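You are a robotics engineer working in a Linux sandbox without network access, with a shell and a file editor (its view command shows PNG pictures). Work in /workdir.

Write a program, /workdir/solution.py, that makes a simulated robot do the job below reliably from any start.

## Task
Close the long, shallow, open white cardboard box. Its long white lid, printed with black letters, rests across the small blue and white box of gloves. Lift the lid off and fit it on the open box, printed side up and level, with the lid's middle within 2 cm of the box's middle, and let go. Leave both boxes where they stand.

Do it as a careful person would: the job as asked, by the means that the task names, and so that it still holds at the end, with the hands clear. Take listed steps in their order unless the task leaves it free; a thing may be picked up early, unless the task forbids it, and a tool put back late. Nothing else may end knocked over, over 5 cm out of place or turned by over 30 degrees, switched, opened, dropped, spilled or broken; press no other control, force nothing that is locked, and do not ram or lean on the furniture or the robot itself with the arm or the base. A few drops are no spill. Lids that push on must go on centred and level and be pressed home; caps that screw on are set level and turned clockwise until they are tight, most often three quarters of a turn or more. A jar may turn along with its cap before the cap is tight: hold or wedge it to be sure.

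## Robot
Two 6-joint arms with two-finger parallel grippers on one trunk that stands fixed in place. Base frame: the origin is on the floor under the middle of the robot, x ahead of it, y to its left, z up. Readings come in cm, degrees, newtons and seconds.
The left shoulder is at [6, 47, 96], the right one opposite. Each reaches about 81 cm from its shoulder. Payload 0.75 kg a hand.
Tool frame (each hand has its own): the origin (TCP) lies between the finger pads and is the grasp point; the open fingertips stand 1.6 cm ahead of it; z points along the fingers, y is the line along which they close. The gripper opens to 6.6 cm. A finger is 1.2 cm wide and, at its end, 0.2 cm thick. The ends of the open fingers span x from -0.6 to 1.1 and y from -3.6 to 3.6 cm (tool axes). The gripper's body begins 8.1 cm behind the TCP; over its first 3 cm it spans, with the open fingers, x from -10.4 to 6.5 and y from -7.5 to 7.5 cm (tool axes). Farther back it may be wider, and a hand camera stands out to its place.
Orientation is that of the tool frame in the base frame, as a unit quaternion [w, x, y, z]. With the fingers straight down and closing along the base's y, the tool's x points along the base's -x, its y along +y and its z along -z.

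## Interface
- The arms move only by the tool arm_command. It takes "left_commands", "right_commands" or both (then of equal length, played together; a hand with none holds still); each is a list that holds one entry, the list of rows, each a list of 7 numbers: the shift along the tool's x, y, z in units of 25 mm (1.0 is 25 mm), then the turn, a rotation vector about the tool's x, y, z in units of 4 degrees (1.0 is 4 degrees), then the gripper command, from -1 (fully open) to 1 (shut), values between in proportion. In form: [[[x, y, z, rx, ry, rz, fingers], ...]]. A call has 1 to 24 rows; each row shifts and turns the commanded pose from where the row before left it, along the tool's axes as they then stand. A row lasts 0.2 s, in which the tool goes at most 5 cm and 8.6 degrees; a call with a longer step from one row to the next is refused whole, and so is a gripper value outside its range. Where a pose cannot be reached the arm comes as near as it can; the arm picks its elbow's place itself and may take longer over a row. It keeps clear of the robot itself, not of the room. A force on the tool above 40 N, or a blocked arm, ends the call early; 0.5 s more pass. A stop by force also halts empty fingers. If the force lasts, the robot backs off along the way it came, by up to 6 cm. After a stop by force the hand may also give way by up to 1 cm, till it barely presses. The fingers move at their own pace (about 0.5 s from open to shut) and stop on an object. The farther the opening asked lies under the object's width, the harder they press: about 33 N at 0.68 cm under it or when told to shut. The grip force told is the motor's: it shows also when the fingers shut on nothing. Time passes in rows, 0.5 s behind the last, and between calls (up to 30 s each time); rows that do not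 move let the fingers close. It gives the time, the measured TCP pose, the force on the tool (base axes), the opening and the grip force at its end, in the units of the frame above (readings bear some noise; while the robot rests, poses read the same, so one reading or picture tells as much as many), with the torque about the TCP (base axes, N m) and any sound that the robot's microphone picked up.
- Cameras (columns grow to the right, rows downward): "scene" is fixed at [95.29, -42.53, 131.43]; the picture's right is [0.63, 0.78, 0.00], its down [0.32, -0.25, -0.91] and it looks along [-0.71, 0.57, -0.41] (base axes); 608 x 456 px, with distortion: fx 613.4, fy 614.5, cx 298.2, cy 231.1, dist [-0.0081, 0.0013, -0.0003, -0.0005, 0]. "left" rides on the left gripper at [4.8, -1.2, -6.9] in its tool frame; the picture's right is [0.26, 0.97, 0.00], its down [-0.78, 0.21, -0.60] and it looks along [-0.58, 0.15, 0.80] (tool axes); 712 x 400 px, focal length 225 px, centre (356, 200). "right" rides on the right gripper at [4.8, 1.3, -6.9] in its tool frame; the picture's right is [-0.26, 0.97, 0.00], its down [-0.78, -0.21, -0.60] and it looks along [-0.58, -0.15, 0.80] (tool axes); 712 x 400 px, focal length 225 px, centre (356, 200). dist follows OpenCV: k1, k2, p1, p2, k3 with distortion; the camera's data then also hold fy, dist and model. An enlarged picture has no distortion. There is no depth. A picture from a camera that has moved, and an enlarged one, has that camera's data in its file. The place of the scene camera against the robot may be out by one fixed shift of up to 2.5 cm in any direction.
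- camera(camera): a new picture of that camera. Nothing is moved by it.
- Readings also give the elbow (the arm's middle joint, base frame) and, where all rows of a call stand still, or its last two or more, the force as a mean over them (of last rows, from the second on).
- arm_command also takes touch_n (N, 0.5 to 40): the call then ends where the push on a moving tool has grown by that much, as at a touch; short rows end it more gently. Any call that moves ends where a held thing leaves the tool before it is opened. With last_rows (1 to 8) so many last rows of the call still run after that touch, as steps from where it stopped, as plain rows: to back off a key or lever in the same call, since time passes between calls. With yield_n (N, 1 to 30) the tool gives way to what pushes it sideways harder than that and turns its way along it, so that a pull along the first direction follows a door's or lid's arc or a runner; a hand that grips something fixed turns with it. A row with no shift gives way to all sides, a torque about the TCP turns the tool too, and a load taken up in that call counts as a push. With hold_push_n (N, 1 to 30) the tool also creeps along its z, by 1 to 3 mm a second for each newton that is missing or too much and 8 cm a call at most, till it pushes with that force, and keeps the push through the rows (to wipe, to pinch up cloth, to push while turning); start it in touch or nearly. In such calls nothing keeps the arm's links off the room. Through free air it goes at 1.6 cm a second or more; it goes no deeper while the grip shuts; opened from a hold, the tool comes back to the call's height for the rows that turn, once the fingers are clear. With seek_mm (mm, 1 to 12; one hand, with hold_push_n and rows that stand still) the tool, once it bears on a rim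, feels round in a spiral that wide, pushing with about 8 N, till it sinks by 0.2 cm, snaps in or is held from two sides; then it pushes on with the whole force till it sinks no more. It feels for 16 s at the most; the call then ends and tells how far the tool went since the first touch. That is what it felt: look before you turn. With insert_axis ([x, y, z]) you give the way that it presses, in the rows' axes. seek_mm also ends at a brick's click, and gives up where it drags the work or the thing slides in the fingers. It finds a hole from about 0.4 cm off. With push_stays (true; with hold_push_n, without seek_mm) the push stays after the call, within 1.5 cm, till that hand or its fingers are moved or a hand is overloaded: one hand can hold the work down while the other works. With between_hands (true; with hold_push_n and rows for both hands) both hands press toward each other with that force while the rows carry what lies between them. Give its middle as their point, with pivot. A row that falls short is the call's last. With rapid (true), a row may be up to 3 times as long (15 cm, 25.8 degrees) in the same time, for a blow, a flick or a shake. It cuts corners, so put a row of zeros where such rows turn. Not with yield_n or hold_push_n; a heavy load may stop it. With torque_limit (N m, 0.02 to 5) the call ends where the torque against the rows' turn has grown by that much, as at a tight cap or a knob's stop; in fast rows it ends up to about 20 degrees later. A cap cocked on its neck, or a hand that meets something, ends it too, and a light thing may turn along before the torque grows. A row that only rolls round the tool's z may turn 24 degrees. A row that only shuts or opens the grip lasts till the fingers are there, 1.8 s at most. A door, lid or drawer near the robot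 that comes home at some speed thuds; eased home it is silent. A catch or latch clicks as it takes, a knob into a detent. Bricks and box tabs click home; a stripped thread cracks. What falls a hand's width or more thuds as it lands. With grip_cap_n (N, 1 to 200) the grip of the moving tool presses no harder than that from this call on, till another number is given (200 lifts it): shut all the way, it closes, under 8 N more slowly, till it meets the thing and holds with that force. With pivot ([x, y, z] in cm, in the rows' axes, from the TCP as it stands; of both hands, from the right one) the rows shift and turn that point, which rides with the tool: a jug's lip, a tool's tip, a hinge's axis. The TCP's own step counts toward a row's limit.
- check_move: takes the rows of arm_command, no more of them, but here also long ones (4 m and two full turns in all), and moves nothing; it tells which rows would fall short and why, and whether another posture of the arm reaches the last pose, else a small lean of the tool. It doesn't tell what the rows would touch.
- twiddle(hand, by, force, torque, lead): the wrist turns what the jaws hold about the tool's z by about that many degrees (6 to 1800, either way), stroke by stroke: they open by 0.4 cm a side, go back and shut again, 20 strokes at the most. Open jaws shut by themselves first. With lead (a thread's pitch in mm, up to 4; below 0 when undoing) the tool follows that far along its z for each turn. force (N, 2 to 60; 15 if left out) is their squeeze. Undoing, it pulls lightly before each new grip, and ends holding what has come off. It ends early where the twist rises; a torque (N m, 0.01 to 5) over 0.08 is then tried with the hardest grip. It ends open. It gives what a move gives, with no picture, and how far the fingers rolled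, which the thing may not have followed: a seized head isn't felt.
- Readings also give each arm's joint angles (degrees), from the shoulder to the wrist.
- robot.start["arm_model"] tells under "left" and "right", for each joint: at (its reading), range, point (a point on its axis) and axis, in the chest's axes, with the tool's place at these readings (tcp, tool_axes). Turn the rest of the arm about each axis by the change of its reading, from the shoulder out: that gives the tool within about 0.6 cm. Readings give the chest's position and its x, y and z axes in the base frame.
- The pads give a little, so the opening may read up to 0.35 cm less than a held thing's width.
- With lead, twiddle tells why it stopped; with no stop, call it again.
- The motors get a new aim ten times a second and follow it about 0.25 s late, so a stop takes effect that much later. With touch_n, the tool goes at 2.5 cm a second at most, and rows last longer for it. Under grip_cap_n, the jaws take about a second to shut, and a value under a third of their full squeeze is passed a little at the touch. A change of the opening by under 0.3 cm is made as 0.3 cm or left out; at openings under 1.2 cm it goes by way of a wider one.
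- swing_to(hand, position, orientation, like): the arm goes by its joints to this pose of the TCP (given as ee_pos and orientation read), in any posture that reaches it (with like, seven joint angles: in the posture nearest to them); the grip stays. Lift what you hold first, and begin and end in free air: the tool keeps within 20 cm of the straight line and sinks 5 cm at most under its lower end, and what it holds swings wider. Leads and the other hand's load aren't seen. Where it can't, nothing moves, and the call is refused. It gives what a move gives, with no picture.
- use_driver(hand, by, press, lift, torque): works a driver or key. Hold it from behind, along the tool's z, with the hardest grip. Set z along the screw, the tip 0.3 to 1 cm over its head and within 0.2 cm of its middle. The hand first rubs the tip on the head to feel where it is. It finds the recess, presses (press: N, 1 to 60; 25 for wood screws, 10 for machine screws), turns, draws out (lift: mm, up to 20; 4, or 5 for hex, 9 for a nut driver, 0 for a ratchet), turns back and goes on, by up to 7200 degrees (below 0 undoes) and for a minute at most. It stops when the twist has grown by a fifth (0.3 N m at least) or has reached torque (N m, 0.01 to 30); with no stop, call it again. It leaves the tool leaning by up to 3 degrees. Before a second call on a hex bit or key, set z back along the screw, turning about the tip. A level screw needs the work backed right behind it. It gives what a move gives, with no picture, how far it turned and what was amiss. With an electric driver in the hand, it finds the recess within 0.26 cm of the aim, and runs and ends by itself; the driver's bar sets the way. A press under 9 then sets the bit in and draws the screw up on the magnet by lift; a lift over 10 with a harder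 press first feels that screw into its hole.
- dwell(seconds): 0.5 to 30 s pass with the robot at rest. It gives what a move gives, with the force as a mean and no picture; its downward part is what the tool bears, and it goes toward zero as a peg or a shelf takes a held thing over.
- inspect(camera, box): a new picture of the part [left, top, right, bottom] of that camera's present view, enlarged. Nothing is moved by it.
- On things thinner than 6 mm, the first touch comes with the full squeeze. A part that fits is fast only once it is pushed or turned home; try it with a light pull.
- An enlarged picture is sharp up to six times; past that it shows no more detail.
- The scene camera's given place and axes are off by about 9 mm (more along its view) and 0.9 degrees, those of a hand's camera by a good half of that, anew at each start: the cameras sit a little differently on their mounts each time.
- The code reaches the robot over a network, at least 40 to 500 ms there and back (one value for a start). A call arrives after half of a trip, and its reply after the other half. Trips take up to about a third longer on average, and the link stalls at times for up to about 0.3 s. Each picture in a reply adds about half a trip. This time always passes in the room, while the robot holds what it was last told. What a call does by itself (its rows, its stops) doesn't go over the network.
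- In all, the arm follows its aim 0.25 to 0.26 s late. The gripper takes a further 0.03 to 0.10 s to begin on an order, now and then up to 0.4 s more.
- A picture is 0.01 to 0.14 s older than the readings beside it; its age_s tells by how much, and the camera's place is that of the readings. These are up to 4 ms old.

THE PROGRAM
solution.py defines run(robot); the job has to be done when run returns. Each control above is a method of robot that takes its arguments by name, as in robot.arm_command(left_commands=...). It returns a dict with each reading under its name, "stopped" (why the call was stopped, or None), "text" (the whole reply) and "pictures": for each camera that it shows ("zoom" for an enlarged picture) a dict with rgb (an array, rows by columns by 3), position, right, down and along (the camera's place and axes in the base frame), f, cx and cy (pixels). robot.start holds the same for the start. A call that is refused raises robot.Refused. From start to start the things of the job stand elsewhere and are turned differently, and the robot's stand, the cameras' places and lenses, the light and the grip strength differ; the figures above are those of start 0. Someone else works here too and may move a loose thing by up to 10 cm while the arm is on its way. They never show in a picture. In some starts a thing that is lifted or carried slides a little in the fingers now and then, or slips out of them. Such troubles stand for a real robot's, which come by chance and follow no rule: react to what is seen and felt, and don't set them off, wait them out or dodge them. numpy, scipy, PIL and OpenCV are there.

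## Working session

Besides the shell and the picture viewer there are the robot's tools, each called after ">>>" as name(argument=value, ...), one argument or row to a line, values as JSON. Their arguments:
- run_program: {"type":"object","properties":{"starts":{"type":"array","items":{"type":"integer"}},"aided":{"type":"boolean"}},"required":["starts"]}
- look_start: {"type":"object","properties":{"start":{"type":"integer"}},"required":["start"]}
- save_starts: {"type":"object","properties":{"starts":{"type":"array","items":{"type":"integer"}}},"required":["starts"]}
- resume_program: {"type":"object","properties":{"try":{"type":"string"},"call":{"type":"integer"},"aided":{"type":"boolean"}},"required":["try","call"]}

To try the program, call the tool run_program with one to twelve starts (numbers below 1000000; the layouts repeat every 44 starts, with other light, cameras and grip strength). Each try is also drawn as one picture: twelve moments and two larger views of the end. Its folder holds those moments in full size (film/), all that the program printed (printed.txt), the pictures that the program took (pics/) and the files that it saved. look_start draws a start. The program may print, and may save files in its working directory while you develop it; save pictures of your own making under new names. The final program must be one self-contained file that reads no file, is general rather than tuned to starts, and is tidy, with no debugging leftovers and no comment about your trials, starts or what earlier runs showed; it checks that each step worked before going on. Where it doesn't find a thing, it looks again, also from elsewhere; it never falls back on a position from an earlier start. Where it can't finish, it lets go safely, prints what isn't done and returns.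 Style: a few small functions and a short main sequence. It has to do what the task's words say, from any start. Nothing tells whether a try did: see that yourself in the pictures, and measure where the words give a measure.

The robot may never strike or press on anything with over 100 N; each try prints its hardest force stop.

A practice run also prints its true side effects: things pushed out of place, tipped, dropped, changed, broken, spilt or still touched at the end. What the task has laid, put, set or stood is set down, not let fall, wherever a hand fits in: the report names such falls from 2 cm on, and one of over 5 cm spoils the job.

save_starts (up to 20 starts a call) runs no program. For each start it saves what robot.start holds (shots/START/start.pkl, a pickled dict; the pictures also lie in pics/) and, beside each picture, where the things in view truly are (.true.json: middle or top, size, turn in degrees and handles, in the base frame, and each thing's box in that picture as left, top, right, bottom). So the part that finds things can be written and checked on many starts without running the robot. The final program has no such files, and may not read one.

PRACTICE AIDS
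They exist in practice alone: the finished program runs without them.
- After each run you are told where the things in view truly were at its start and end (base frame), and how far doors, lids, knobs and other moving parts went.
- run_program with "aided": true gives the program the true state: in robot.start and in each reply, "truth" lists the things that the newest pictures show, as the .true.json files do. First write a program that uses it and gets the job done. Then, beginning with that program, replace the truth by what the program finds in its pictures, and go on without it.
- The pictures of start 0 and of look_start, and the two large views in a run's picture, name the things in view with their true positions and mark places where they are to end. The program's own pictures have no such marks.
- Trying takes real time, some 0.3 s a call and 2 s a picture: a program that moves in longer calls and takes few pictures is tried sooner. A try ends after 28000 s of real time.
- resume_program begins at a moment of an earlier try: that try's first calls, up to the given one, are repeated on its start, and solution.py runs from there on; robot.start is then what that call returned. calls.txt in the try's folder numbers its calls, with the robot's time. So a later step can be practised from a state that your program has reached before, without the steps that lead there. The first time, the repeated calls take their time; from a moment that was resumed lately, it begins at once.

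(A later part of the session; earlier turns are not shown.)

View /tmp/s.png

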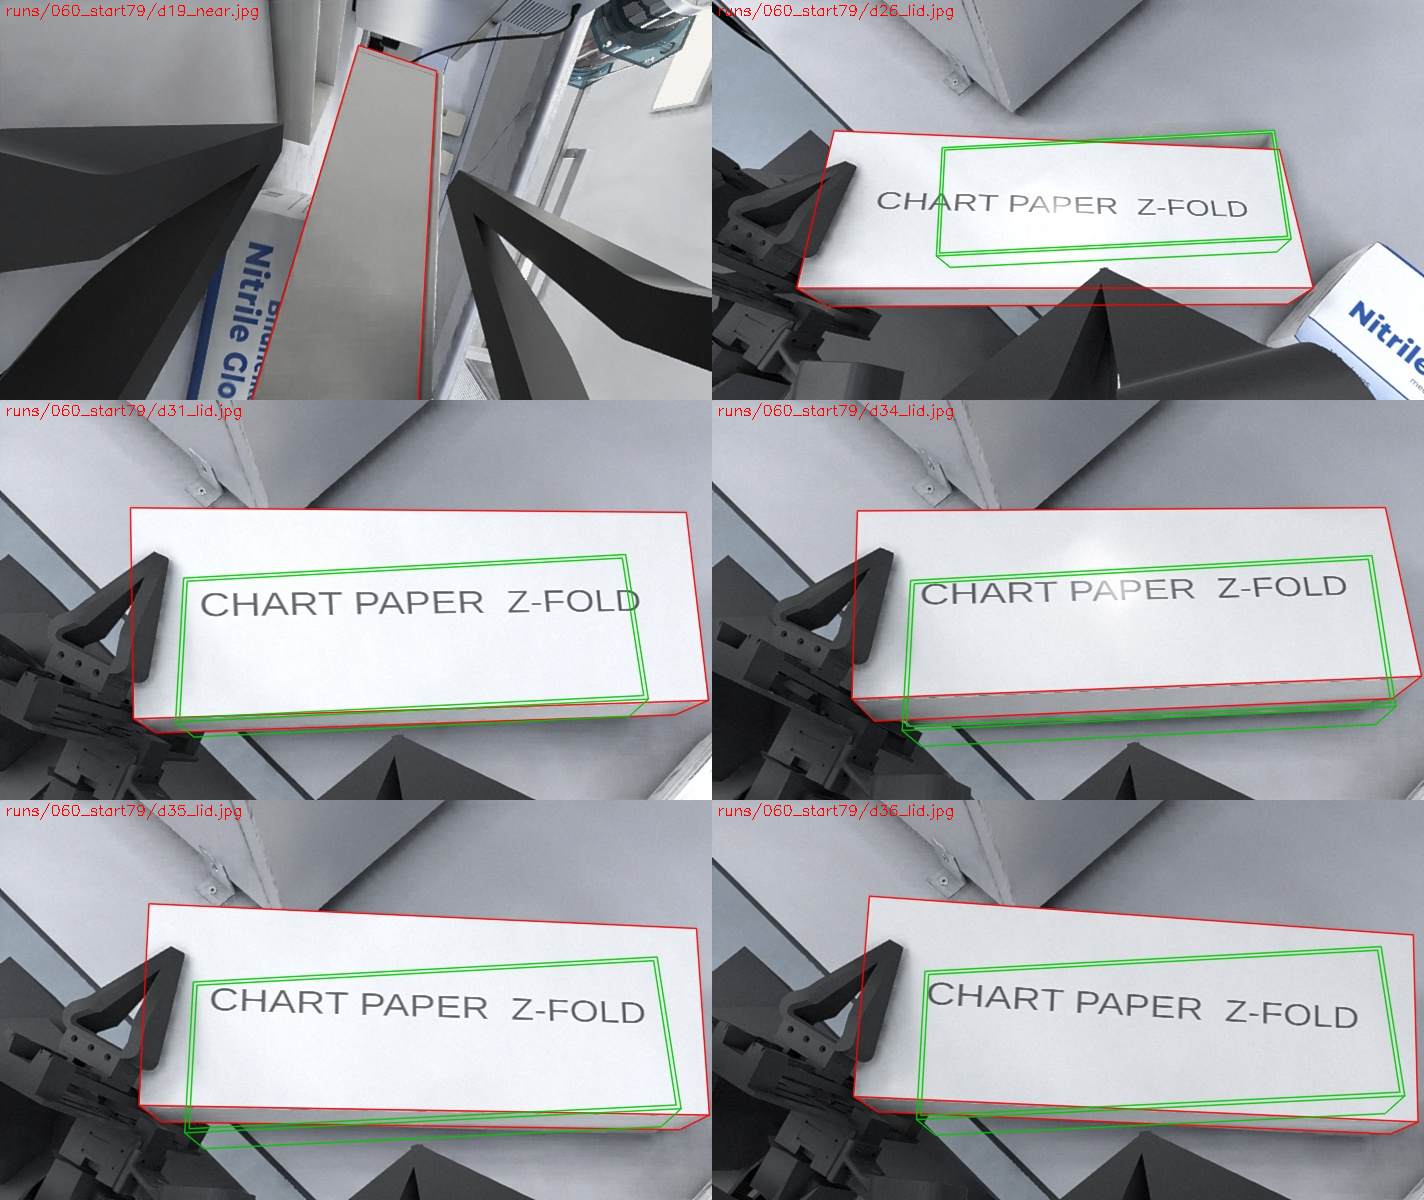

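```bash
cd /workdir; wc -l dev/main.py; sed -n 1,330p dev/main.py
```

```text
1011 dev/main.py
"""Close the chart paper box: take its lid off the glove box and fit it on.

The lid is wider than the gripper opens, so one hand pinches its end from above and below, while the other hand's
camera measures lid against box. The far end is hooked over the box, the near end is let down on the rim, and a light
squeeze draws it home. Both cartons are found by fitting their edges to the pictures of the hands' cameras.
Lengths are in cm and angles in degrees. Poses are 4x4 matrices; a carton's origin is the middle of its top.
"""
import collections
import contextlib
import itertools

import cv2
import numpy as np
from scipy.ndimage import gaussian_filter1d
from scipy.spatial.transform import Rotation as Rot

LID, BOX, GLOVES = np.array([35.8, 13.0, 3.3]), np.array([35.0, 12.2, 3.2]), np.array([12.2, 21.5, 6.6])
CARD = 0.3  # thickness of the cardboard
NEAR_END = LID * [-0.5, 0, -0.5]  # middle of the lid's wall that gets pinched
BITE = 1.4  # how far the fingers reach past that wall
BENCH_Z = 90.0
LID_Z, RIM_Z = BENCH_Z + GLOVES[2] + LID[2], BENCH_Z + BOX[2]
GLARE = 251  # grey value from which a pixel is overexposed

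SIDE, OTHER = {"left": 1, "right": -1}, {"left": "right", "right": "left"}
SHOULDER = {name: np.array([6, 47 * side, 96]) for name, side in SIDE.items()}
REACH, OPENING, FINGERTIP = 60.0, 6.6, 1.6
WRIST = np.array([0, 0, -19.97])  # in the tool frame, like the hand's outermost points below
HAND = np.array([[2.5, 7.5, -9], [2.5, -7.5, -9], [-2.5, 7.5, -9], [-2.5, -7.5, -9], [-10.4, 0, -11], [6.5, 0, -9],
                 [0, 4, -5], [0, -4, -5], [4, 0, -22], [-4, 0, -22]])

# Where to look over the bench from: (hand, camera's place, x and y of the spot looked at)
LID_LOOKOUTS = (("right", (38, -42, 133), (48, -12)), ("right", (36, -48, 133), (48, -24)),
                ("right", (36, -22, 133), (48, 6)), ("left", (24, 20, 133), (50, 5)))
BOX_LOOKOUTS = (("right", (42, -18, 131), (48, 19)), ("right", (38, -28, 133), (48, 5)),
                ("right", (42, -8, 130), (48, 29)), ("left", (24, 34, 133), (52, 24)))

inv, norm = np.linalg.inv, np.linalg.norm
rng = np.random.default_rng(0)


class Trouble(Exception):
    """A step did not work."""


def note(what, **kwargs):  # DEV
    pass  # DEV


# ---------------------------------------------------------------- geometry

def frame(position=(0, 0, 0), turn=(0, 0, 0)):
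    """Poses from positions and rotation vectors; both may be batches."""
    position, turn = np.broadcast_arrays(np.asarray(position, float), np.asarray(turn, float))
    pose = np.tile(np.eye(4), position.shape[:-1] + (1, 1))
    matrices = Rot.from_rotvec(turn.reshape(-1, 3).copy(), degrees=True).as_matrix()
    pose[..., :3, :3], pose[..., :3, 3] = matrices.reshape(position.shape + (3,)), position
    return pose


def from_axes(position, x, y, z):
    pose = frame(position)
    pose[:3, :3] = Rot.from_matrix(np.c_[x, y, z]).as_matrix()
    return pose


def turn_of(pose):
    return Rot.from_matrix(pose[:3, :3]).as_rotvec(degrees=True)


def turned_about(point, turn):
    return frame(point, turn) @ frame(-np.asarray(point, float))


def between(a, b, share):
    return frame(a[:3, 3] + share * (b[:3, 3] - a[:3, 3]), turn_of(a)) @ frame(turn=share * turn_of(inv(a) @ b))


def apply(pose, points):
    offset = pose[..., None, :3, 3] if np.ndim(points) > 1 else pose[..., :3, 3]
    return np.asarray(points, float) @ np.swapaxes(pose[..., :3, :3], -1, -2) + offset


def unit(v):
    return v / (norm(v, axis=-1, keepdims=True) + 1e-9)


def tilt(pose):
    return np.degrees(np.arccos(np.clip(pose[2, 2], -1, 1)))


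def corners(size, z=0.0):
    """Corners of a carton at height z, anticlockwise."""
    return np.c_[np.array([[1, 1], [-1, 1], [-1, -1], [1, -1]]) * size[:2] / 2, np.full(4, z)]


def gap(a, b):
    """How far the lid's corners at pose a lie from those at pose b, at most."""
    return norm(apply(a, corners(LID)) - apply(b, corners(LID)), axis=1).max()


# ---------------------------------------------------------------- seeing

class View:
    """A grey picture with its camera."""

    def __init__(self, picture, mount_error):
        self.grey = picture["rgb"].astype(np.float32).mean(2)
        self.dark, self.glare = 0.42 * np.percentile(self.grey, 85), np.mean(self.grey > GLARE)
        self.f, self.centre = picture["f"], np.array([picture["cx"], picture["cy"]]) - 0.5
        self.pose = from_axes(*(picture[k] for k in ("position", "right", "down", "along"))) @ mount_error
        self.picture = picture  # DEV

    @property
    def eye(self):
        return self.pose[:3, 3]

    def slopes(self):
        """The brightness gradient as complex numbers, near 1 in size on any edge and 0 on the dark arms."""
        gy, gx = np.gradient(cv2.GaussianBlur(self.grey, (0, 0), 1.0))
        lit = cv2.dilate(self.grey, np.ones((5, 5))) > self.dark
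        return np.complex64(lit * (gx + 1j * gy) / np.sqrt(gx * gx + gy * gy + 3))

    def project(self, pose, points):
        p = apply(inv(self.pose) @ pose, points)
        return p[..., :2] / np.maximum(p[..., 2:], 0.5) * self.f + self.centre

    def levelling(self, pose):
        """The turn about the camera that makes this pose level: it undoes the camera's tilt error."""
        return turned_about(self.eye, unit(np.cross(pose[:3, 2], [0, 0, 1])) * tilt(pose))


def sample(image, uv, outside=0.0):
    flat = uv.reshape(-1, uv.shape[-2], 2).astype(np.float32)
    parts = [cv2.remap(image, flat[i:i + 30000], None, cv2.INTER_LINEAR, borderValue=outside)
             for i in range(0, len(flat), 30000)]
    return np.concatenate(parts).reshape(uv.shape[:-1] + image.shape[2:])


def carton_edges(size, eye):
    """Edges of the lid or box that face the eye: (start, end, sign of the brightness step to their left)."""
    top, foot, inner = corners(size), corners(size, -size[2]), corners(size - 2 * CARD)
    facing = np.cross(np.roll(top, -1, 0) - top, eye - top)[:, 2] < 0
    edges = []
    for i, j in zip(range(4), (1, 2, 3, 0)):
        if facing[i] or eye[2] > 0:
            edges.append((top[i], top[j], int(eye[2] > 4 and (size is BOX or not facing[i]))))
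        if facing[i]:
            edges.append((foot[i], foot[j], int(size is BOX)))
        if facing[i] or facing[j]:
            edges.append((top[j], foot[j], 0))
        if size is BOX:
            edges.append((inner[i], inner[j], -1))
    return edges


def finger_edges(width):
    """Outline of the fingers' ends in the tool frame, as the hand's own camera sees it."""
    edges = []
    for s in (1, -1):
        line = np.array([[1.31, 1.51, -1.4], [0.73, 0.15, 1.6], [0.73, 0, 1.6], [-0.26, 0, 1.6], [-1.68, 0.37, -2.4]])
        line = (line + [0, width / 2, 0]) * [1, s, 1]
        edges += [(line[i], line[i + 1], 0) for i in (0, 2, 3)]
    return edges


def edge_steps(view, edges, pose, reach):
    """Cut the edges into pieces and find the brightness steps within reach (px) across each.
    Gives the steps' offsets and strengths, the pieces' weights and shifts per change of pose, and the share in view."""
    pieces, signs, weight = [], [], []
    for a, b, sign in edges:
        n = 2 + int(norm(b - a) / 3.5)
        cuts = np.linspace(a, b, n + 1)
        pieces += list(zip(cuts[:-1], cuts[1:]))
        signs += [sign] * n
        weight += [np.clip(5 / n, 0.5, 1)] * n
    pieces, signs, weight = np.array(pieces), np.array(signs), np.array(weight)
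    middle = pieces.mean(1)
    a, b = view.project(pose, pieces[:, 0]), view.project(pose, pieces[:, 1])
    left = unit(b - a)[:, ::-1] * [1, -1]
    offsets = np.arange(-reach - 2, reach + 2.1, 0.5)
    line = a[:, None] + (b - a)[:, None] * np.linspace(0.08, 0.92, 20)[:, None]
    strip = sample(view.grey, line[:, None] + offsets[:, None, None] * left[:, None, None], np.nan)
    near = strip[:, np.abs(offsets) <= 4]
    seen = (near.max(1).min(1) > view.dark) & (near.mean(2).min(1) < GLARE)
    slope = np.nan_to_num(2 * gaussian_filter1d(strip.mean(2), 1.5, order=1, mode="nearest"))
    size = np.abs(slope)
    before, after = np.roll(size, 1, 1), np.roll(size, -1, 1)
    peak = (size >= before) & (size > after)
    strength = peak * size ** 2 / (size ** 2 + 4.0) * np.where(slope * signs[:, None] < 0, 0.2, 1)
    place = offsets + peak * 0.25 * (before - after) / np.minimum(before + after - 2 * size, -1e-6)
    moved = view.project(pose @ frame(0.01 * np.eye(6)[:, :3], 0.01 * np.eye(6)[:, 3:]), middle)
    jacobian = ((moved - view.project(pose, middle)) * left).sum(2).T / 0.01
    use = seen & (norm(b - a, axis=1) > 5)
    return place[use], strength[use], weight[use], jacobian[use], seen.mean()


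def best_change(place, strength, jacobian, prior, reach):
    """Random search for the change of pose that puts the most edge pieces on steps."""
    grid, rows, best = np.arange(-reach, reach + 0.1, 0.5), np.arange(len(place)), np.zeros((1, 6))
    for width in reach * np.array([0.3, 0.2, 0.15, 0.1, 0.07]):
        blur = np.exp(-0.5 * ((place[:, None] - grid[:, None]) / (0.7 * max(width, 1))) ** 2)
        table = (strength[:, None] * blur).max(2)
        scatter = inv(jacobian.T @ jacobian / len(place) / (0.6 * width) ** 2 + prior * (0.3 * reach / width) ** 2)
        tries = best[:, None] + rng.multivariate_normal(np.zeros(6), scatter, (len(best), 3000 // len(best)))
        tries = tries.reshape(-1, 6)
        index = np.clip(np.rint(2 * (tries @ jacobian.T + reach)), 0, len(grid) - 1).astype(int)
        best = tries[np.argsort(0.3 * (tries @ prior * tries).sum(1) - table[rows, index].sum(1))[:30]]
    return best[0]


def fit(view, edges_from, pose, reach, spread=(2, 2, 2, 5, 5, 5)):
    """Move the pose (by about spread at most) until the model's edges lie on the picture's.
    Gives the pose, how well the edges in view match (0 to 1), and the share of them in view."""
    prior, change = np.diag(1 / np.square(spread)), np.zeros(6)
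    for reach in (reach, reach // 2 + 1, 3, 2):
        edges = edges_from(apply(inv(pose), view.eye))
        place, strength, weight, jacobian, in_view = edge_steps(view, edges, pose, reach)
        if len(place) < 6:
            return pose, 0.0, in_view
        change = best_change(place, strength * weight[:, None], jacobian, prior, reach) if reach > 3 else np.zeros(6)
        for _ in range(4):
            match = strength * np.exp(-0.5 * ((place - (jacobian @ change)[:, None]) / 1.2) ** 2)
            pull = jacobian.T * match.max(1) * weight
            change = np.linalg.solve(pull @ jacobian + prior, pull @ place[np.arange(len(place)), match.argmax(1)])
        pose = pose @ frame(change[:3], change[3:])
    return pose, np.average(match.max(1), weights=weight), in_view


def climb(view, edges, poses, blur, turns=1.5, doubt=lambda poses: 0):
    """Let many guessed poses climb to where the edges lie on the picture's; gives the best distinct ones."""
    starts, ends, signs = map(np.array, zip(*edges))
    signed, weight = np.abs(signs) > 0, norm(ends - starts, axis=1) ** 0.4
    field = np.dstack([view.slopes(), view.slopes() ** 2]).view(np.float32)
    px_per_cm = view.f / norm(apply(poses[:99], (starts + ends) / 2) - view.eye, axis=2).mean()

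    def rate(poses):
        a, b = view.project(poses, starts), view.project(poses, ends)
        seen = sample(blurred, a[..., None, :] + (b - a)[..., None, :] * np.linspace(0.04, 0.96, 12)[:, None]).mean(-2)
        left = unit(b - a) @ [1j, -1]
        agree = np.where(signed, seen[..., :2] @ [1, 1j] * -left.conj(), seen[..., 2:] @ [1, 1j] * left.conj() ** 2)
        return np.sqrt(np.maximum(agree.real, 0)) @ weight / weight.sum() - doubt(poses)

    pivot, diagonal = frame((starts + ends).mean(0) / 2), np.array([starts.min(0), starts.max(0)])
    for cm, count in ((1.2, 300), (0.8, 200), (0.6, 150), (0.4, 100), (0.3, 100), (0.2, 100)):
        blurred = cv2.GaussianBlur(field, (0, 0), blur * cm * min(px_per_cm, 12))
        poses = poses[np.argsort(-rate(poses))[:10 * count]]
        cells = np.floor(apply(poses, diagonal) / (cm * norm(diagonal[1] - diagonal[0]) / 19)).reshape(-1, 6)
        poses = poses[np.sort(np.unique(cells, axis=0, return_index=True)[1])[:count]]
        for _ in range(2):
            noise = rng.normal(size=(len(poses), 20, 6)) * cm * (np.arange(20) > 0)[:, None]
            tries = poses[:, None] @ pivot @ frame(0.5 * noise[..., :3], turns * noise[..., 3:]) @ inv(pivot)
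            poses = tries[np.arange(len(poses)), rate(tries).argmax(1)]
    best = []
    for pose in poses[np.argsort(-rate(poses))]:
        if len(best) < 10 and all(gap(pose, other) > 1.2 for other in best):
            best.append(pose)
    return best


def find(view, size, candidates, plausible, least):
    """Fit the lid or box from each candidate pose; gives the best plausible one, or None."""
    found = []
    for pose in candidates:
        reach = 4 + int(0.8 * view.f / norm(pose[:3, 3] - view.eye))
        pose, match, in_view = fit(view, lambda eye: carton_edges(size, eye), pose, reach)
        if plausible(pose) and in_view > 0.5:
            found.append((match * min(in_view + 0.25, 1), pose))
    match, pose = max(found, key=lambda f: f[0], default=(0, None))
    note("find", size=size, match=match, view=view, pose=pose)  # DEV
    return pose if match > least else None


def find_level(view, size, centre, radius, least, seeds=(), n=80000):
    """The lid or box lying level, turned any way, around a centre; the camera's own tilt is a little unsure."""
    poses = frame(centre + rng.uniform(-1, 1, (n, 3)) * [radius, radius, 0], rng.uniform(-90, 90, (n, 1)) * [0, 0, 1])
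    guesses = turned_about(view.eye, rng.normal(size=(n, 3)) * [3, 3, 0]) @ poses
    outline = [(a, b, int(size is LID)) for a, b in zip(corners(size), np.roll(corners(size), -1, 0))]
    return find(view, size, [*seeds, *climb(view, outline, guesses, 1)],
                lambda pose: tilt(pose) < 12 and abs((view.levelling(pose) @ pose)[2, 3] - centre[2]) < 3, least)


def find_lid(view, expected, cm, least):
    """The lid within about cm of the expected pose."""
    def plausible(pose):
        change = inv(expected) @ pose
        return norm(turn_of(change)[:2]) < 7 + 3 * cm and norm(apply(change, NEAR_END) - NEAR_END) < 3 * cm

    guesses = guesses_near(expected @ frame(NEAR_END), cm, 2.5 * cm) @ frame(-NEAR_END)
    candidates = climb(view, carton_edges(LID, apply(inv(expected), view.eye)), guesses, 0.5)
    note("expect", pose=expected)  # DEV
    return find(view, LID, [expected] + candidates, plausible, least)


def find_wall(view, lid):
    """The lid's pose from close up, where only its end wall shows: a plain face between four edges. None if unclear."""
    to_wall = frame(NEAR_END)
    face = np.array([[0, 1, 1], [0, -1, 1], [0, -1, -1], [0, 1, -1]]) * LID / 2
    edges = [(a, b, 0) for a, b in zip(face, np.roll(face, -1, 0))]
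    inside = np.array(list(itertools.product([0], np.linspace(-5.5, 5.5, 8), np.linspace(-1.4, 1.1, 8))))
    view.grey = cv2.medianBlur(view.grey, 5)
    busy = cv2.GaussianBlur(np.float32(np.abs(view.slopes()) > 0.7), (0, 0), 2)

    def doubt(walls):
        change = inv(lid @ to_wall) @ walls
        stray = np.square(change[..., :3, 3] / 8).sum(-1) + np.square(change[..., :3, :3] - np.eye(3)).sum((-1, -2)) * 2
        return stray + 2 * sample(busy, view.project(walls, inside)).mean(-1)

    found = []
    for wall in climb(view, edges, guesses_near(lid @ to_wall, 0.8, 1.5), 0.7, 0.7, doubt):
        wall, match, in_view = fit(view, lambda eye: edges, wall, 8, (0.5, 0.5, 0.5, 1.5, 0.7, 1.5))
        found.append((match * (in_view + 2) / 3 - doubt(wall), wall @ inv(to_wall)))
    match, pose = max(found, key=lambda f: f[0])
    note("near", view=view, pose=pose, match=match, in_view=0, off=inv(lid @ to_wall) @ pose @ to_wall)  # DEV
    return pose if match > 0.5 else None


def guesses_near(pose, cm, degrees, n=20000):
    return pose @ frame(rng.normal(size=(n, 3)) * cm, rng.normal(size=(n, 3)) * degrees)


def same_way(pose, like):
    """The carton looks alike turned by half a turn: take the pose that points like the other."""
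    return pose if pose[:3, 0] @ like[:3, 0] > 0 else pose @ frame(turn=[0, 0, 180])


# ---------------------------------------------------------------- moving

class Arm:
    """One arm with its gripper and camera."""
```

```bash
cd /workdir; sed -n 330,680p dev/main.py
```

```text
    """One arm with its gripper and camera."""

    def __init__(self, robot, name):
        self.robot, self.name, self.grip, self.reply = robot, name, 1.0, robot.start
        self.mount_error, self.mount_match = np.eye(4), 0.7
        self.whole = View(robot.start["pictures"][name], self.mount_error)
        self.mount, self.aim = inv(self.pose) @ self.whole.pose, self.pose

    @property
    def pose(self):
        pose = frame(self.reply[self.name + "_ee_pos"])
        pose[:3, :3] = Rot.from_quat(np.roll(self.reply[self.name + "_orientation"], -1)).as_matrix()
        return pose

    @property
    def width(self):
        return self.reply[self.name + "_width"]

    @property
    def joints(self):
        return np.array(self.reply[self.name + "_joint angles"])

    @property
    def holding(self):
        return self.grip > 0.9 and 2.5 < self.width < 4.2

    def accept(self, reply, aim):
        self.reply = reply
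        note("call", arm=self, rows=aim)  # DEV
        failed = reply["stopped"] or norm((self.pose - aim)[:3, 3]) > 6.5
        self.aim = self.pose if failed else aim
        if failed:
            raise Trouble(reply["stopped"] or "the %s hand did not get where it was sent" % self.name)

    def play(self, path, **options):
        """Command the tool through these poses, one a row; never so far out that the elbow straightens."""
        reaches = apply(np.array(path), WRIST) - SHOULDER[self.name]
        path = [frame(-unit(reach) * max(0, norm(reach) - REACH)) @ pose for reach, pose in zip(reaches, path)]
        for i in range(0, len(path), 24):
            poses = [self.aim] + path[i:i + 24]
            steps = [inv(a) @ b for a, b in zip(poses, poses[1:])]
            rows = [np.r_[step[:3, 3] / 2.5, turn_of(step) / 4, self.grip].tolist() for step in steps]
            self.accept(self.robot.arm_command(**{self.name + "_commands": [rows]}, **options), poses[-1])

    def open_to(self, width, force=200):
        self.grip = float(np.clip(1 - 2 * width / OPENING, -1, 1))
        self.play([self.aim] * 3, grip_cap_n=force)

    def slack(self, goal):
        """The lead that waist, shoulder and elbow still lack to start toward the goal against their friction."""
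        shoulder, wrist = SHOULDER[self.name], apply(self.pose, WRIST)
        across = np.cross([0, 0, 1], wrist - shoulder)
        axes = np.array([[0, 0, 1], unit(across), unit(across)])
        points = np.array([shoulder, shoulder, self.reply[self.name + "_elbow"]])
        jacobian = np.radians(np.cross(axes, wrist - points)).T
        way, lead = (np.linalg.lstsq(jacobian, apply(pose, WRIST) - wrist, rcond=0.03)[0] for pose in (goal, self.aim))
        lack = np.where(way > 0, [0.15, -0.2, 0.05], [-0.15, -0.05 * norm(across), -0.75]) - lead
        lack = np.clip(lack, -3.5, 3.5) * (np.abs(way) > 0.12) * (lack * way > 0)
        return np.linalg.multi_dot([turned_about(point, turn) for point, turn in zip(points, axes * lack[:, None])])

    def move(self, goal, step=1.5, tries=1):
        """Go straight toward the goal, step cm a row; each further try makes up for what the soft joints left over.
        A hand that already bears on something goes no deeper."""
        for _ in range(tries):
            if self.reply[self.name + "_contact_force"][2] > 20:
                goal = frame([0, 0, max(0, self.pose[2, 3] - goal[2, 3])]) @ goal
            way = inv(self.pose) @ goal
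            shift, turn = norm(way[:3, 3]), norm(turn_of(way))
            if shift < 0.15 and turn < 0.45:
                return
            start, n = self.slack(goal) @ self.aim, 1 + int(max(shift, turn / 2) / step)
            self.play([between(self.aim, start, 0.5)] + [between(start, start @ way, i / n) for i in range(n + 1)])
            note("moved", arm=self, goal=goal, shift=shift)  # DEV

    def rise(self, height):
        """Go straight up toward this height, as far as the joints allow."""
        goals = [frame([0, 0, up]) @ self.pose for up in np.arange(height - self.pose[2, 3], 0, -1)]
        reachable = (goal for goal in goals if postures(self.name, [frame([0, 0, 2]) @ goal])[1] > 0)
        self.move(next(reachable, self.pose), step=3)

    def displaced(self, now, goal):
        """The pose to command so that the tool, seen at now, gets to goal."""
        pose = goal @ inv(now) @ self.pose
        pose[:3, 3] = self.pose[:3, 3] + goal[:3, 3] - now[:3, 3]
        return pose

    def swing(self, goal, joints):
        quat = np.roll(Rot.from_matrix(goal[:3, :3]).as_quat(), 1)
        self.accept(self.robot.swing_to(hand=self.name, position=goal[:3, 3].tolist(), orientation=quat.tolist(),
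                                        like=joints.tolist()), goal)

    def look(self, points=None):
        """A picture from the hand's camera, enlarged to these points, and taken again if overexposed."""
        box = [0, 0, *self.whole.grey.shape[::-1]]
        if points is not None:
            uv = self.whole.project(self.whole.pose @ inv(self.pose @ self.mount @ self.mount_error), points)
            box = np.r_[np.clip(uv.min(0) - 20, 0, np.subtract(box[2:], 80)), np.clip(uv.max(0) + 20, 80, box[2:])]
        views = []
        while len(views) < 4 and all(view.glare > 0.1 for view in views):
            reply = self.robot.inspect(camera=self.name, box=[int(v) for v in box])
            views.append(View(reply["pictures"]["zoom"], self.mount_error))
        note("look", arm=self, reply=reply)  # DEV
        return min(views, key=lambda view: view.glare)

    def aimed(self, eye, points, right):
        """The tool pose that puts the camera at eye with the points high in the picture, clear of the fingers."""
        along = unit(np.mean(points, 0) - eye)
        down = unit(np.cross(along, right))
        camera = from_axes(eye, np.cross(down, along), down, along)
        highest = np.degrees(np.arctan2(*apply(inv(camera), points).T[1:])).min()
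        return camera @ frame(turn=[max(-26, -39 - highest), 0, 0]) @ inv(self.mount)


def postures(name, poses):
    """Joint angles along a path of tool poses, elbow up, and their least margin to the limits (degrees)."""
    side, upper, fore, offset = SIDE[name], 30.58, 30.0, 11.3
    poses = np.array(poses)
    x, y, z = (apply(poses, WRIST) - SHOULDER[name]).T
    distance = np.sqrt(x * x + y * y + z * z)
    bend = np.degrees(np.arccos(np.clip((distance ** 2 - upper ** 2 - fore ** 2) / (2 * upper * fore), -1, 1)))
    waist, lean = np.degrees(np.arctan2(y, x)), np.degrees(np.arctan2(np.hypot(x, y), z)) - bend * 0.495
    forearm = Rot.from_euler("ZY", np.c_[waist, lean + bend - 90], degrees=True)
    tool = Rot.from_matrix(poses[:, :3, :3]) * Rot.from_euler("y", -90, degrees=True)
    wrist = (forearm.inv() * tool).as_euler("XYX", degrees=True)
    options = []
    for angles in (wrist, wrist * [1, -1, 1] - 180 * np.sign(wrist[0]) * [1, 0, 1]):
        roll, pitch, twist = np.unwrap(angles, period=360, axis=0).T
        joints = np.c_[-side * waist, lean - offset, 0 * x, bend + offset, -side * roll, pitch, -side * twist]
        margins = [175 - abs(roll), 175 - abs(twist), pitch + 105, 126 - pitch, abs(pitch), 70 - joints[:, 1],
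                   5 * (upper + fore - distance), 3 * (np.hypot(x, y) - 11), 130 - abs(waist)]
        options.append((joints, np.min(margins)))
    return max(options, key=lambda option: option[1])


def swing_to_view(arm, eye, target, length=(1, 0, 0)):
    """Aim the hand's camera at the target, with length across the picture."""
    poses = [arm.aimed(eye, [target], np.multiply(length, s)) for s in (1, -1)]
    pose = max(poses, key=lambda p: min(postures(arm.name, [p])[1], 20) - abs(postures(arm.name, [p])[0][0, 4]) / 30)
    arm.swing(pose, postures(arm.name, [pose])[0][0])


# ---------------------------------------------------------------- planning

def at_wall(hold, slope, tcp):
    """Tool pose in the lid's frame, with the fingers one above the other, sloping toward the foot of its -x wall.
    A hold is (place along that wall, skew from straight on, side that the hand's camera is on)."""
    across, skew, side = hold
    approach = frame([-LID[0] / 2, across, -LID[2]], [0, 0, skew]) @ frame(turn=[0, slope, 0])
    return approach @ from_axes([tcp[0], -0.25 * side, tcp[1]], [0, side, 0], [0, 0, side], [1, 0, 0])


def pinch(hold, slope=4):
    """One finger on top of the lid, the other under its wall."""
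    s, c, bite = np.sin(np.radians(slope)), np.cos(np.radians(slope)), BITE / np.cos(np.radians(hold[1])) ** 0.7
    return at_wall(hold, slope, (bite - FINGERTIP, ((LID[2] + bite * s) / c + 0.09 * bite) / 2))


def straddle(hold, slope=39):
    """Open fingers, one tip on top of the lid, the other on the box's wall below it; they close along the lid."""
    _, skew, camera_side = hold
    drop = frame([0, 0, LID[2] - OPENING * np.cos(np.radians(slope))])
    tips = drop @ at_wall((0, 0, camera_side), slope, (0, OPENING / 2))
    return tips @ frame([0.25, 0, 0], [0, skew * camera_side, 0]) @ frame([-0.25, 0, -FINGERTIP])


def viewpoint(lid, hold, far):
    """A pose on the way in to the pinch: just before the wall (far = 0), or looking down at it from above (1)."""
    across, skew, camera_side = hold
    grasp = pinch((across * (1 - far), skew + far * (5 * camera_side - skew / 2), camera_side))
    retreat = frame(turn=[32 * far * camera_side, 0, 0]) @ frame([0, 0, -3.5 - 11 * far])
    return frame([0, 0, 5 * far]) @ lid @ grasp @ retreat


def over_box(low, beyond, aside, height, pitch=6, roll=7, yaw=-2):
    """Lid pose in the box's frame, tipped toward its far corner on the side low, with that corner's foot placed.
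    It is turned a little, as the box will be when that corner nudges it."""
    corner = LID * [0.5, 0.5 * low, -1]
    place = frame([corner[0] + beyond, corner[1] + low * aside, height], [0, 0, low * yaw])
    return place @ frame(turn=[0, pitch, 0]) @ frame(turn=[-low * roll, 0, 0]) @ frame(-corner)


AJAR = over_box(0, 0, 0, -3, 5, 0)


def beside_box(low):
    """Where the lid first hovers: high enough for the glove box, and short of what stands behind the box."""
    return frame([-1, 3.5 * low, 7 + LID[2]], [0, -2.5, 0])


def swivelled(lid, degrees):
    """The lid turned about the glove box's far edge."""
    return lid @ turned_about([GLOVES[0] / 2, 0, 0], [0, 0, degrees])


def depth_in(points, pose, size, margin):
    """How deep the points reach into a carton that is grown by the margin all round, and half of it on top."""
    local = apply(inv(pose), points)
    return np.minimum((size[:2] / 2 + margin - np.abs(local[:, :2])).min(1), margin / 2 - local[:, 2])


def crowding(poses, lid, box):
    """How deep the hand reaches toward either box, or in beside the two, where the bench's apparatus stands."""
    points = apply(np.array(poses), HAND).reshape(-1, 3)
    x, y, z = points.T
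    aside = y - apply(box, corners(BOX))[:, 1].max()
    left = np.maximum(np.minimum(x - 32, aside + 2), 3 * np.minimum(x - 29, aside - 3))
    right = np.minimum(np.minimum(x - 45, min(lid[1, 3] - 16, -24) - y), 112 - z)
    gloves = depth_in(points, lid @ frame([0, 0, -LID[2]]), GLOVES, 3)
    return sum(max(0, depth.max()) for depth in (left, right, 2 * gloves, 2 * depth_in(points, box, BOX, 3)))


Plan = collections.namedtuple("Plan", "cost hand hold joints lid box low swivel")


def best_hold(lid, box, missed, swivel=0):
    """The hand and pinch with most room to put the lid on the box, or only to swivel it by so many degrees."""
    low, best = np.sign(apply(inv(box), lid[:3, 3])[1]), Plan(np.inf, *[None] * 7)
    for hold in itertools.product((0, 3, -3), range(-60, 61, 15), (1, -1)):
        across, skew, camera_side = hold
        grasp = pinch(hold)
        path = [viewpoint(lid, hold, far) for far in (1, 0.7, 0.4, 0.2, 0)] + [lid @ grasp]
        if swivel:
            path += [swivelled(lid, swivel * share) @ grasp for share in (0.3, 0.6, 1)]
        else:
            path += [between(frame([0, 0, 5]) @ lid @ grasp, box @ beside_box(low) @ grasp, i / 4) for i in range(5)]
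            path += [box @ over_box(low, 1, 0, -1) @ grasp]
            path += [frame([0, 0, 1]) @ box @ AJAR @ pinch(hold, slope) for slope in (20, 38)]
            path += [viewpoint(box @ AJAR, hold, 0.7), box @ AJAR @ straddle(hold)]
        path.append(path[-1] @ frame([0, 0, -4]))
        cost = (skew / 45) ** 2 if swivel else (skew / 22) ** 2 + 8 * (abs(skew) > 45)
        cost += abs(across) / 2 + 2 * crowding(path, lid, box) + norm(turn_of(inv(lid @ grasp) @ path[-2])) / 60
        cost += 2 * max(0, -camera_side * np.sin(np.radians(skew)) * (across * camera_side + 3))
        for hand in SIDE:
            joints, margin = postures(hand, path)
            stretch = 0 if swivel else max(0, norm(apply(path[-2], WRIST) - SHOULDER[hand]) - 42)
            total = cost + max(0, 25 - margin) ** 2 / 25 + (stretch / 6) ** 2 + 5 * missed.count((hand, hold))
            if margin > 3 and total < best.cost:
                best = Plan(total, hand, hold, joints[0], lid, box, low, swivel)
    return best


def plan(lid, box, missed):
    """Choose the lid's end, the hand and the pinch; if that is cramped, swivel the lid on the glove box first."""
    half_turn, options = frame(turn=[0, 0, 180]), []
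    for start, end in itertools.product((lid, lid @ half_turn), (box, box @ half_turn)):
        options.append(best_hold(start, end, missed))
    if min(option.cost for option in options) > 6:
        start = same_way(lid, frame())
        for degrees in (-65, -50, -35, -20, 20, 35):
            first = best_hold(start, box, missed, degrees)
            then = best_hold(swivelled(start, degrees), same_way(box, start), missed)
            options.append(first._replace(cost=3 + abs(degrees) / 30 + first.cost / 2 + then.cost))
    best = min(options, key=lambda option: option.cost)
    if not best.hand:
        raise Trouble("no hand can both take the lid and put it on")
    return best


def stage(box, low):
    """The points that must be in view while the lid goes on."""
    hovering = apply(beside_box(low), corners(LID))
    return apply(box, np.vstack([corners(BOX, -BOX[2]), corners(LID, 4 + LID[2]), hovering]))


def vantage(arm, box, low):
    """A pose of the free hand from which its camera sees that stage, large and past the fingers."""
    points, options = stage(box, low), []
    for *eye, sign in itertools.product(range(20, 60, 4), range(-25, 40, 5), (127, 131, 135), (1, -1)):
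        along = unit(points.mean(0) - eye)
        for right in (box[:3, 0], np.cross(along, [0, 0, 1])):
            pose = arm.aimed(eye, points, sign * right)
            lowest = arm.whole.project(arm.whole.pose @ inv(pose @ arm.mount), points)[:, 1].max()
            joints, margin = postures(arm.name, [pose])
            cost = norm(points.mean(0) - eye) + max(0, lowest - 160) / 2 + abs(joints[0, 4]) / 30
            cost += 60 * abs(along[2] + 0.82) + 10 * abs(along @ box[:3, 0]) + 20 * max(0, SIDE[arm.name] * along[1])
            if margin > 12 and not crowding([pose], frame(), box):
                options.append((cost, pose, joints[0]))
    if not options:
        raise Trouble("the free hand has no view of the box")
    return min(options, key=lambda option: option[0])[1:]


# ---------------------------------------------------------------- the job

def around(pose, size, margin):
    return apply(pose, np.vstack([corners(size + 2 * margin, z) for z in (0, -size[2])]))


def spot(arm, size, centre, radius, least):
    """Find the lid or box lying level near centre, then measure it enlarged. Gives its pose and that view, or None."""
    for zoom in (around(frame(centre), np.zeros(3), 22), None):
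        view = arm.look(zoom)
        pose = find_level(view, size, centre, radius, 0.45)
        if pose is not None:
            view = arm.look(around(pose, size, 3))
            pose = find_level(view, size, np.r_[pose[:2, 3], centre[2]], 7, least, [pose])
        if pose is not None:
            return pose, view
    return None, None


def survey(arms, size, height, lookouts):
    """Look over the bench from one place after another, until the thing shows whole, clear of the fingers."""
    found = []
    for name, eye, target in lookouts:
        with contextlib.suppress(arms[name].robot.Refused):
            swing_to_view(arms[name], eye, [*target, height])
            pose, view = spot(arms[name], size, np.array([*target, height]), 28, 0.64 if size is BOX else 0.78)
            if view:
                found.append(view.levelling(pose) @ pose)
                if sample(view.grey, view.project(frame(), around(pose, size, -1))).min() > view.dark:
                    return found[-1]
    if not found:
        raise Trouble("the %s is nowhere to be seen" % ("box" if size is BOX else "lid"))
    return found[0]


class Watcher:
    """The free hand, held still, whose camera measures the lid against the box."""

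    def __init__(self, arm, box):
        self.arm, self.box, self.level, self.view = arm, box, np.eye(4), None

    def take_post(self, low):
        arm = self.arm
        arm.swing(*vantage(arm, self.box, low))
        self.find_box()
        camera = arm.pose @ arm.mount
        arm.move(arm.aimed(camera[:3, 3], stage(inv(self.level) @ self.box, low), camera[:3, 0]), tries=2)
        self.find_box()

    def find_box(self):
        """Measure the box and the camera's tilt. In its old place a partial match will do: the lid may hide some."""
        for radius, least in ((14, 0.64), (2, 0.52)):
            seen, view = spot(self.arm, BOX, self.box[:3, 3], radius, least)
            if view:
                self.level = view.levelling(seen)
                self.box = self.level @ same_way(seen, self.box)
                return
        raise Trouble("the box is not where it was")

    def search(self, expected):
        """The lid's pose, or None."""
        for cm, least in ((1, 0.85), (1.5, 0.82), (2.5, 0.8), (3.5, 0.8), (1, 0.75), (2, 0.7)):
            self.view = self.arm.look(np.vstack([around(self.box, BOX, 0), around(expected, LID, cm)]))
            self.view.pose = self.level @ self.view.pose
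            lid = find_lid(self.view, expected, cm, least)
            if lid is not None:
                note("see", view=self.view, lid=lid, box=self.box)  # DEV
                return same_way(lid, expected)
        return None
```

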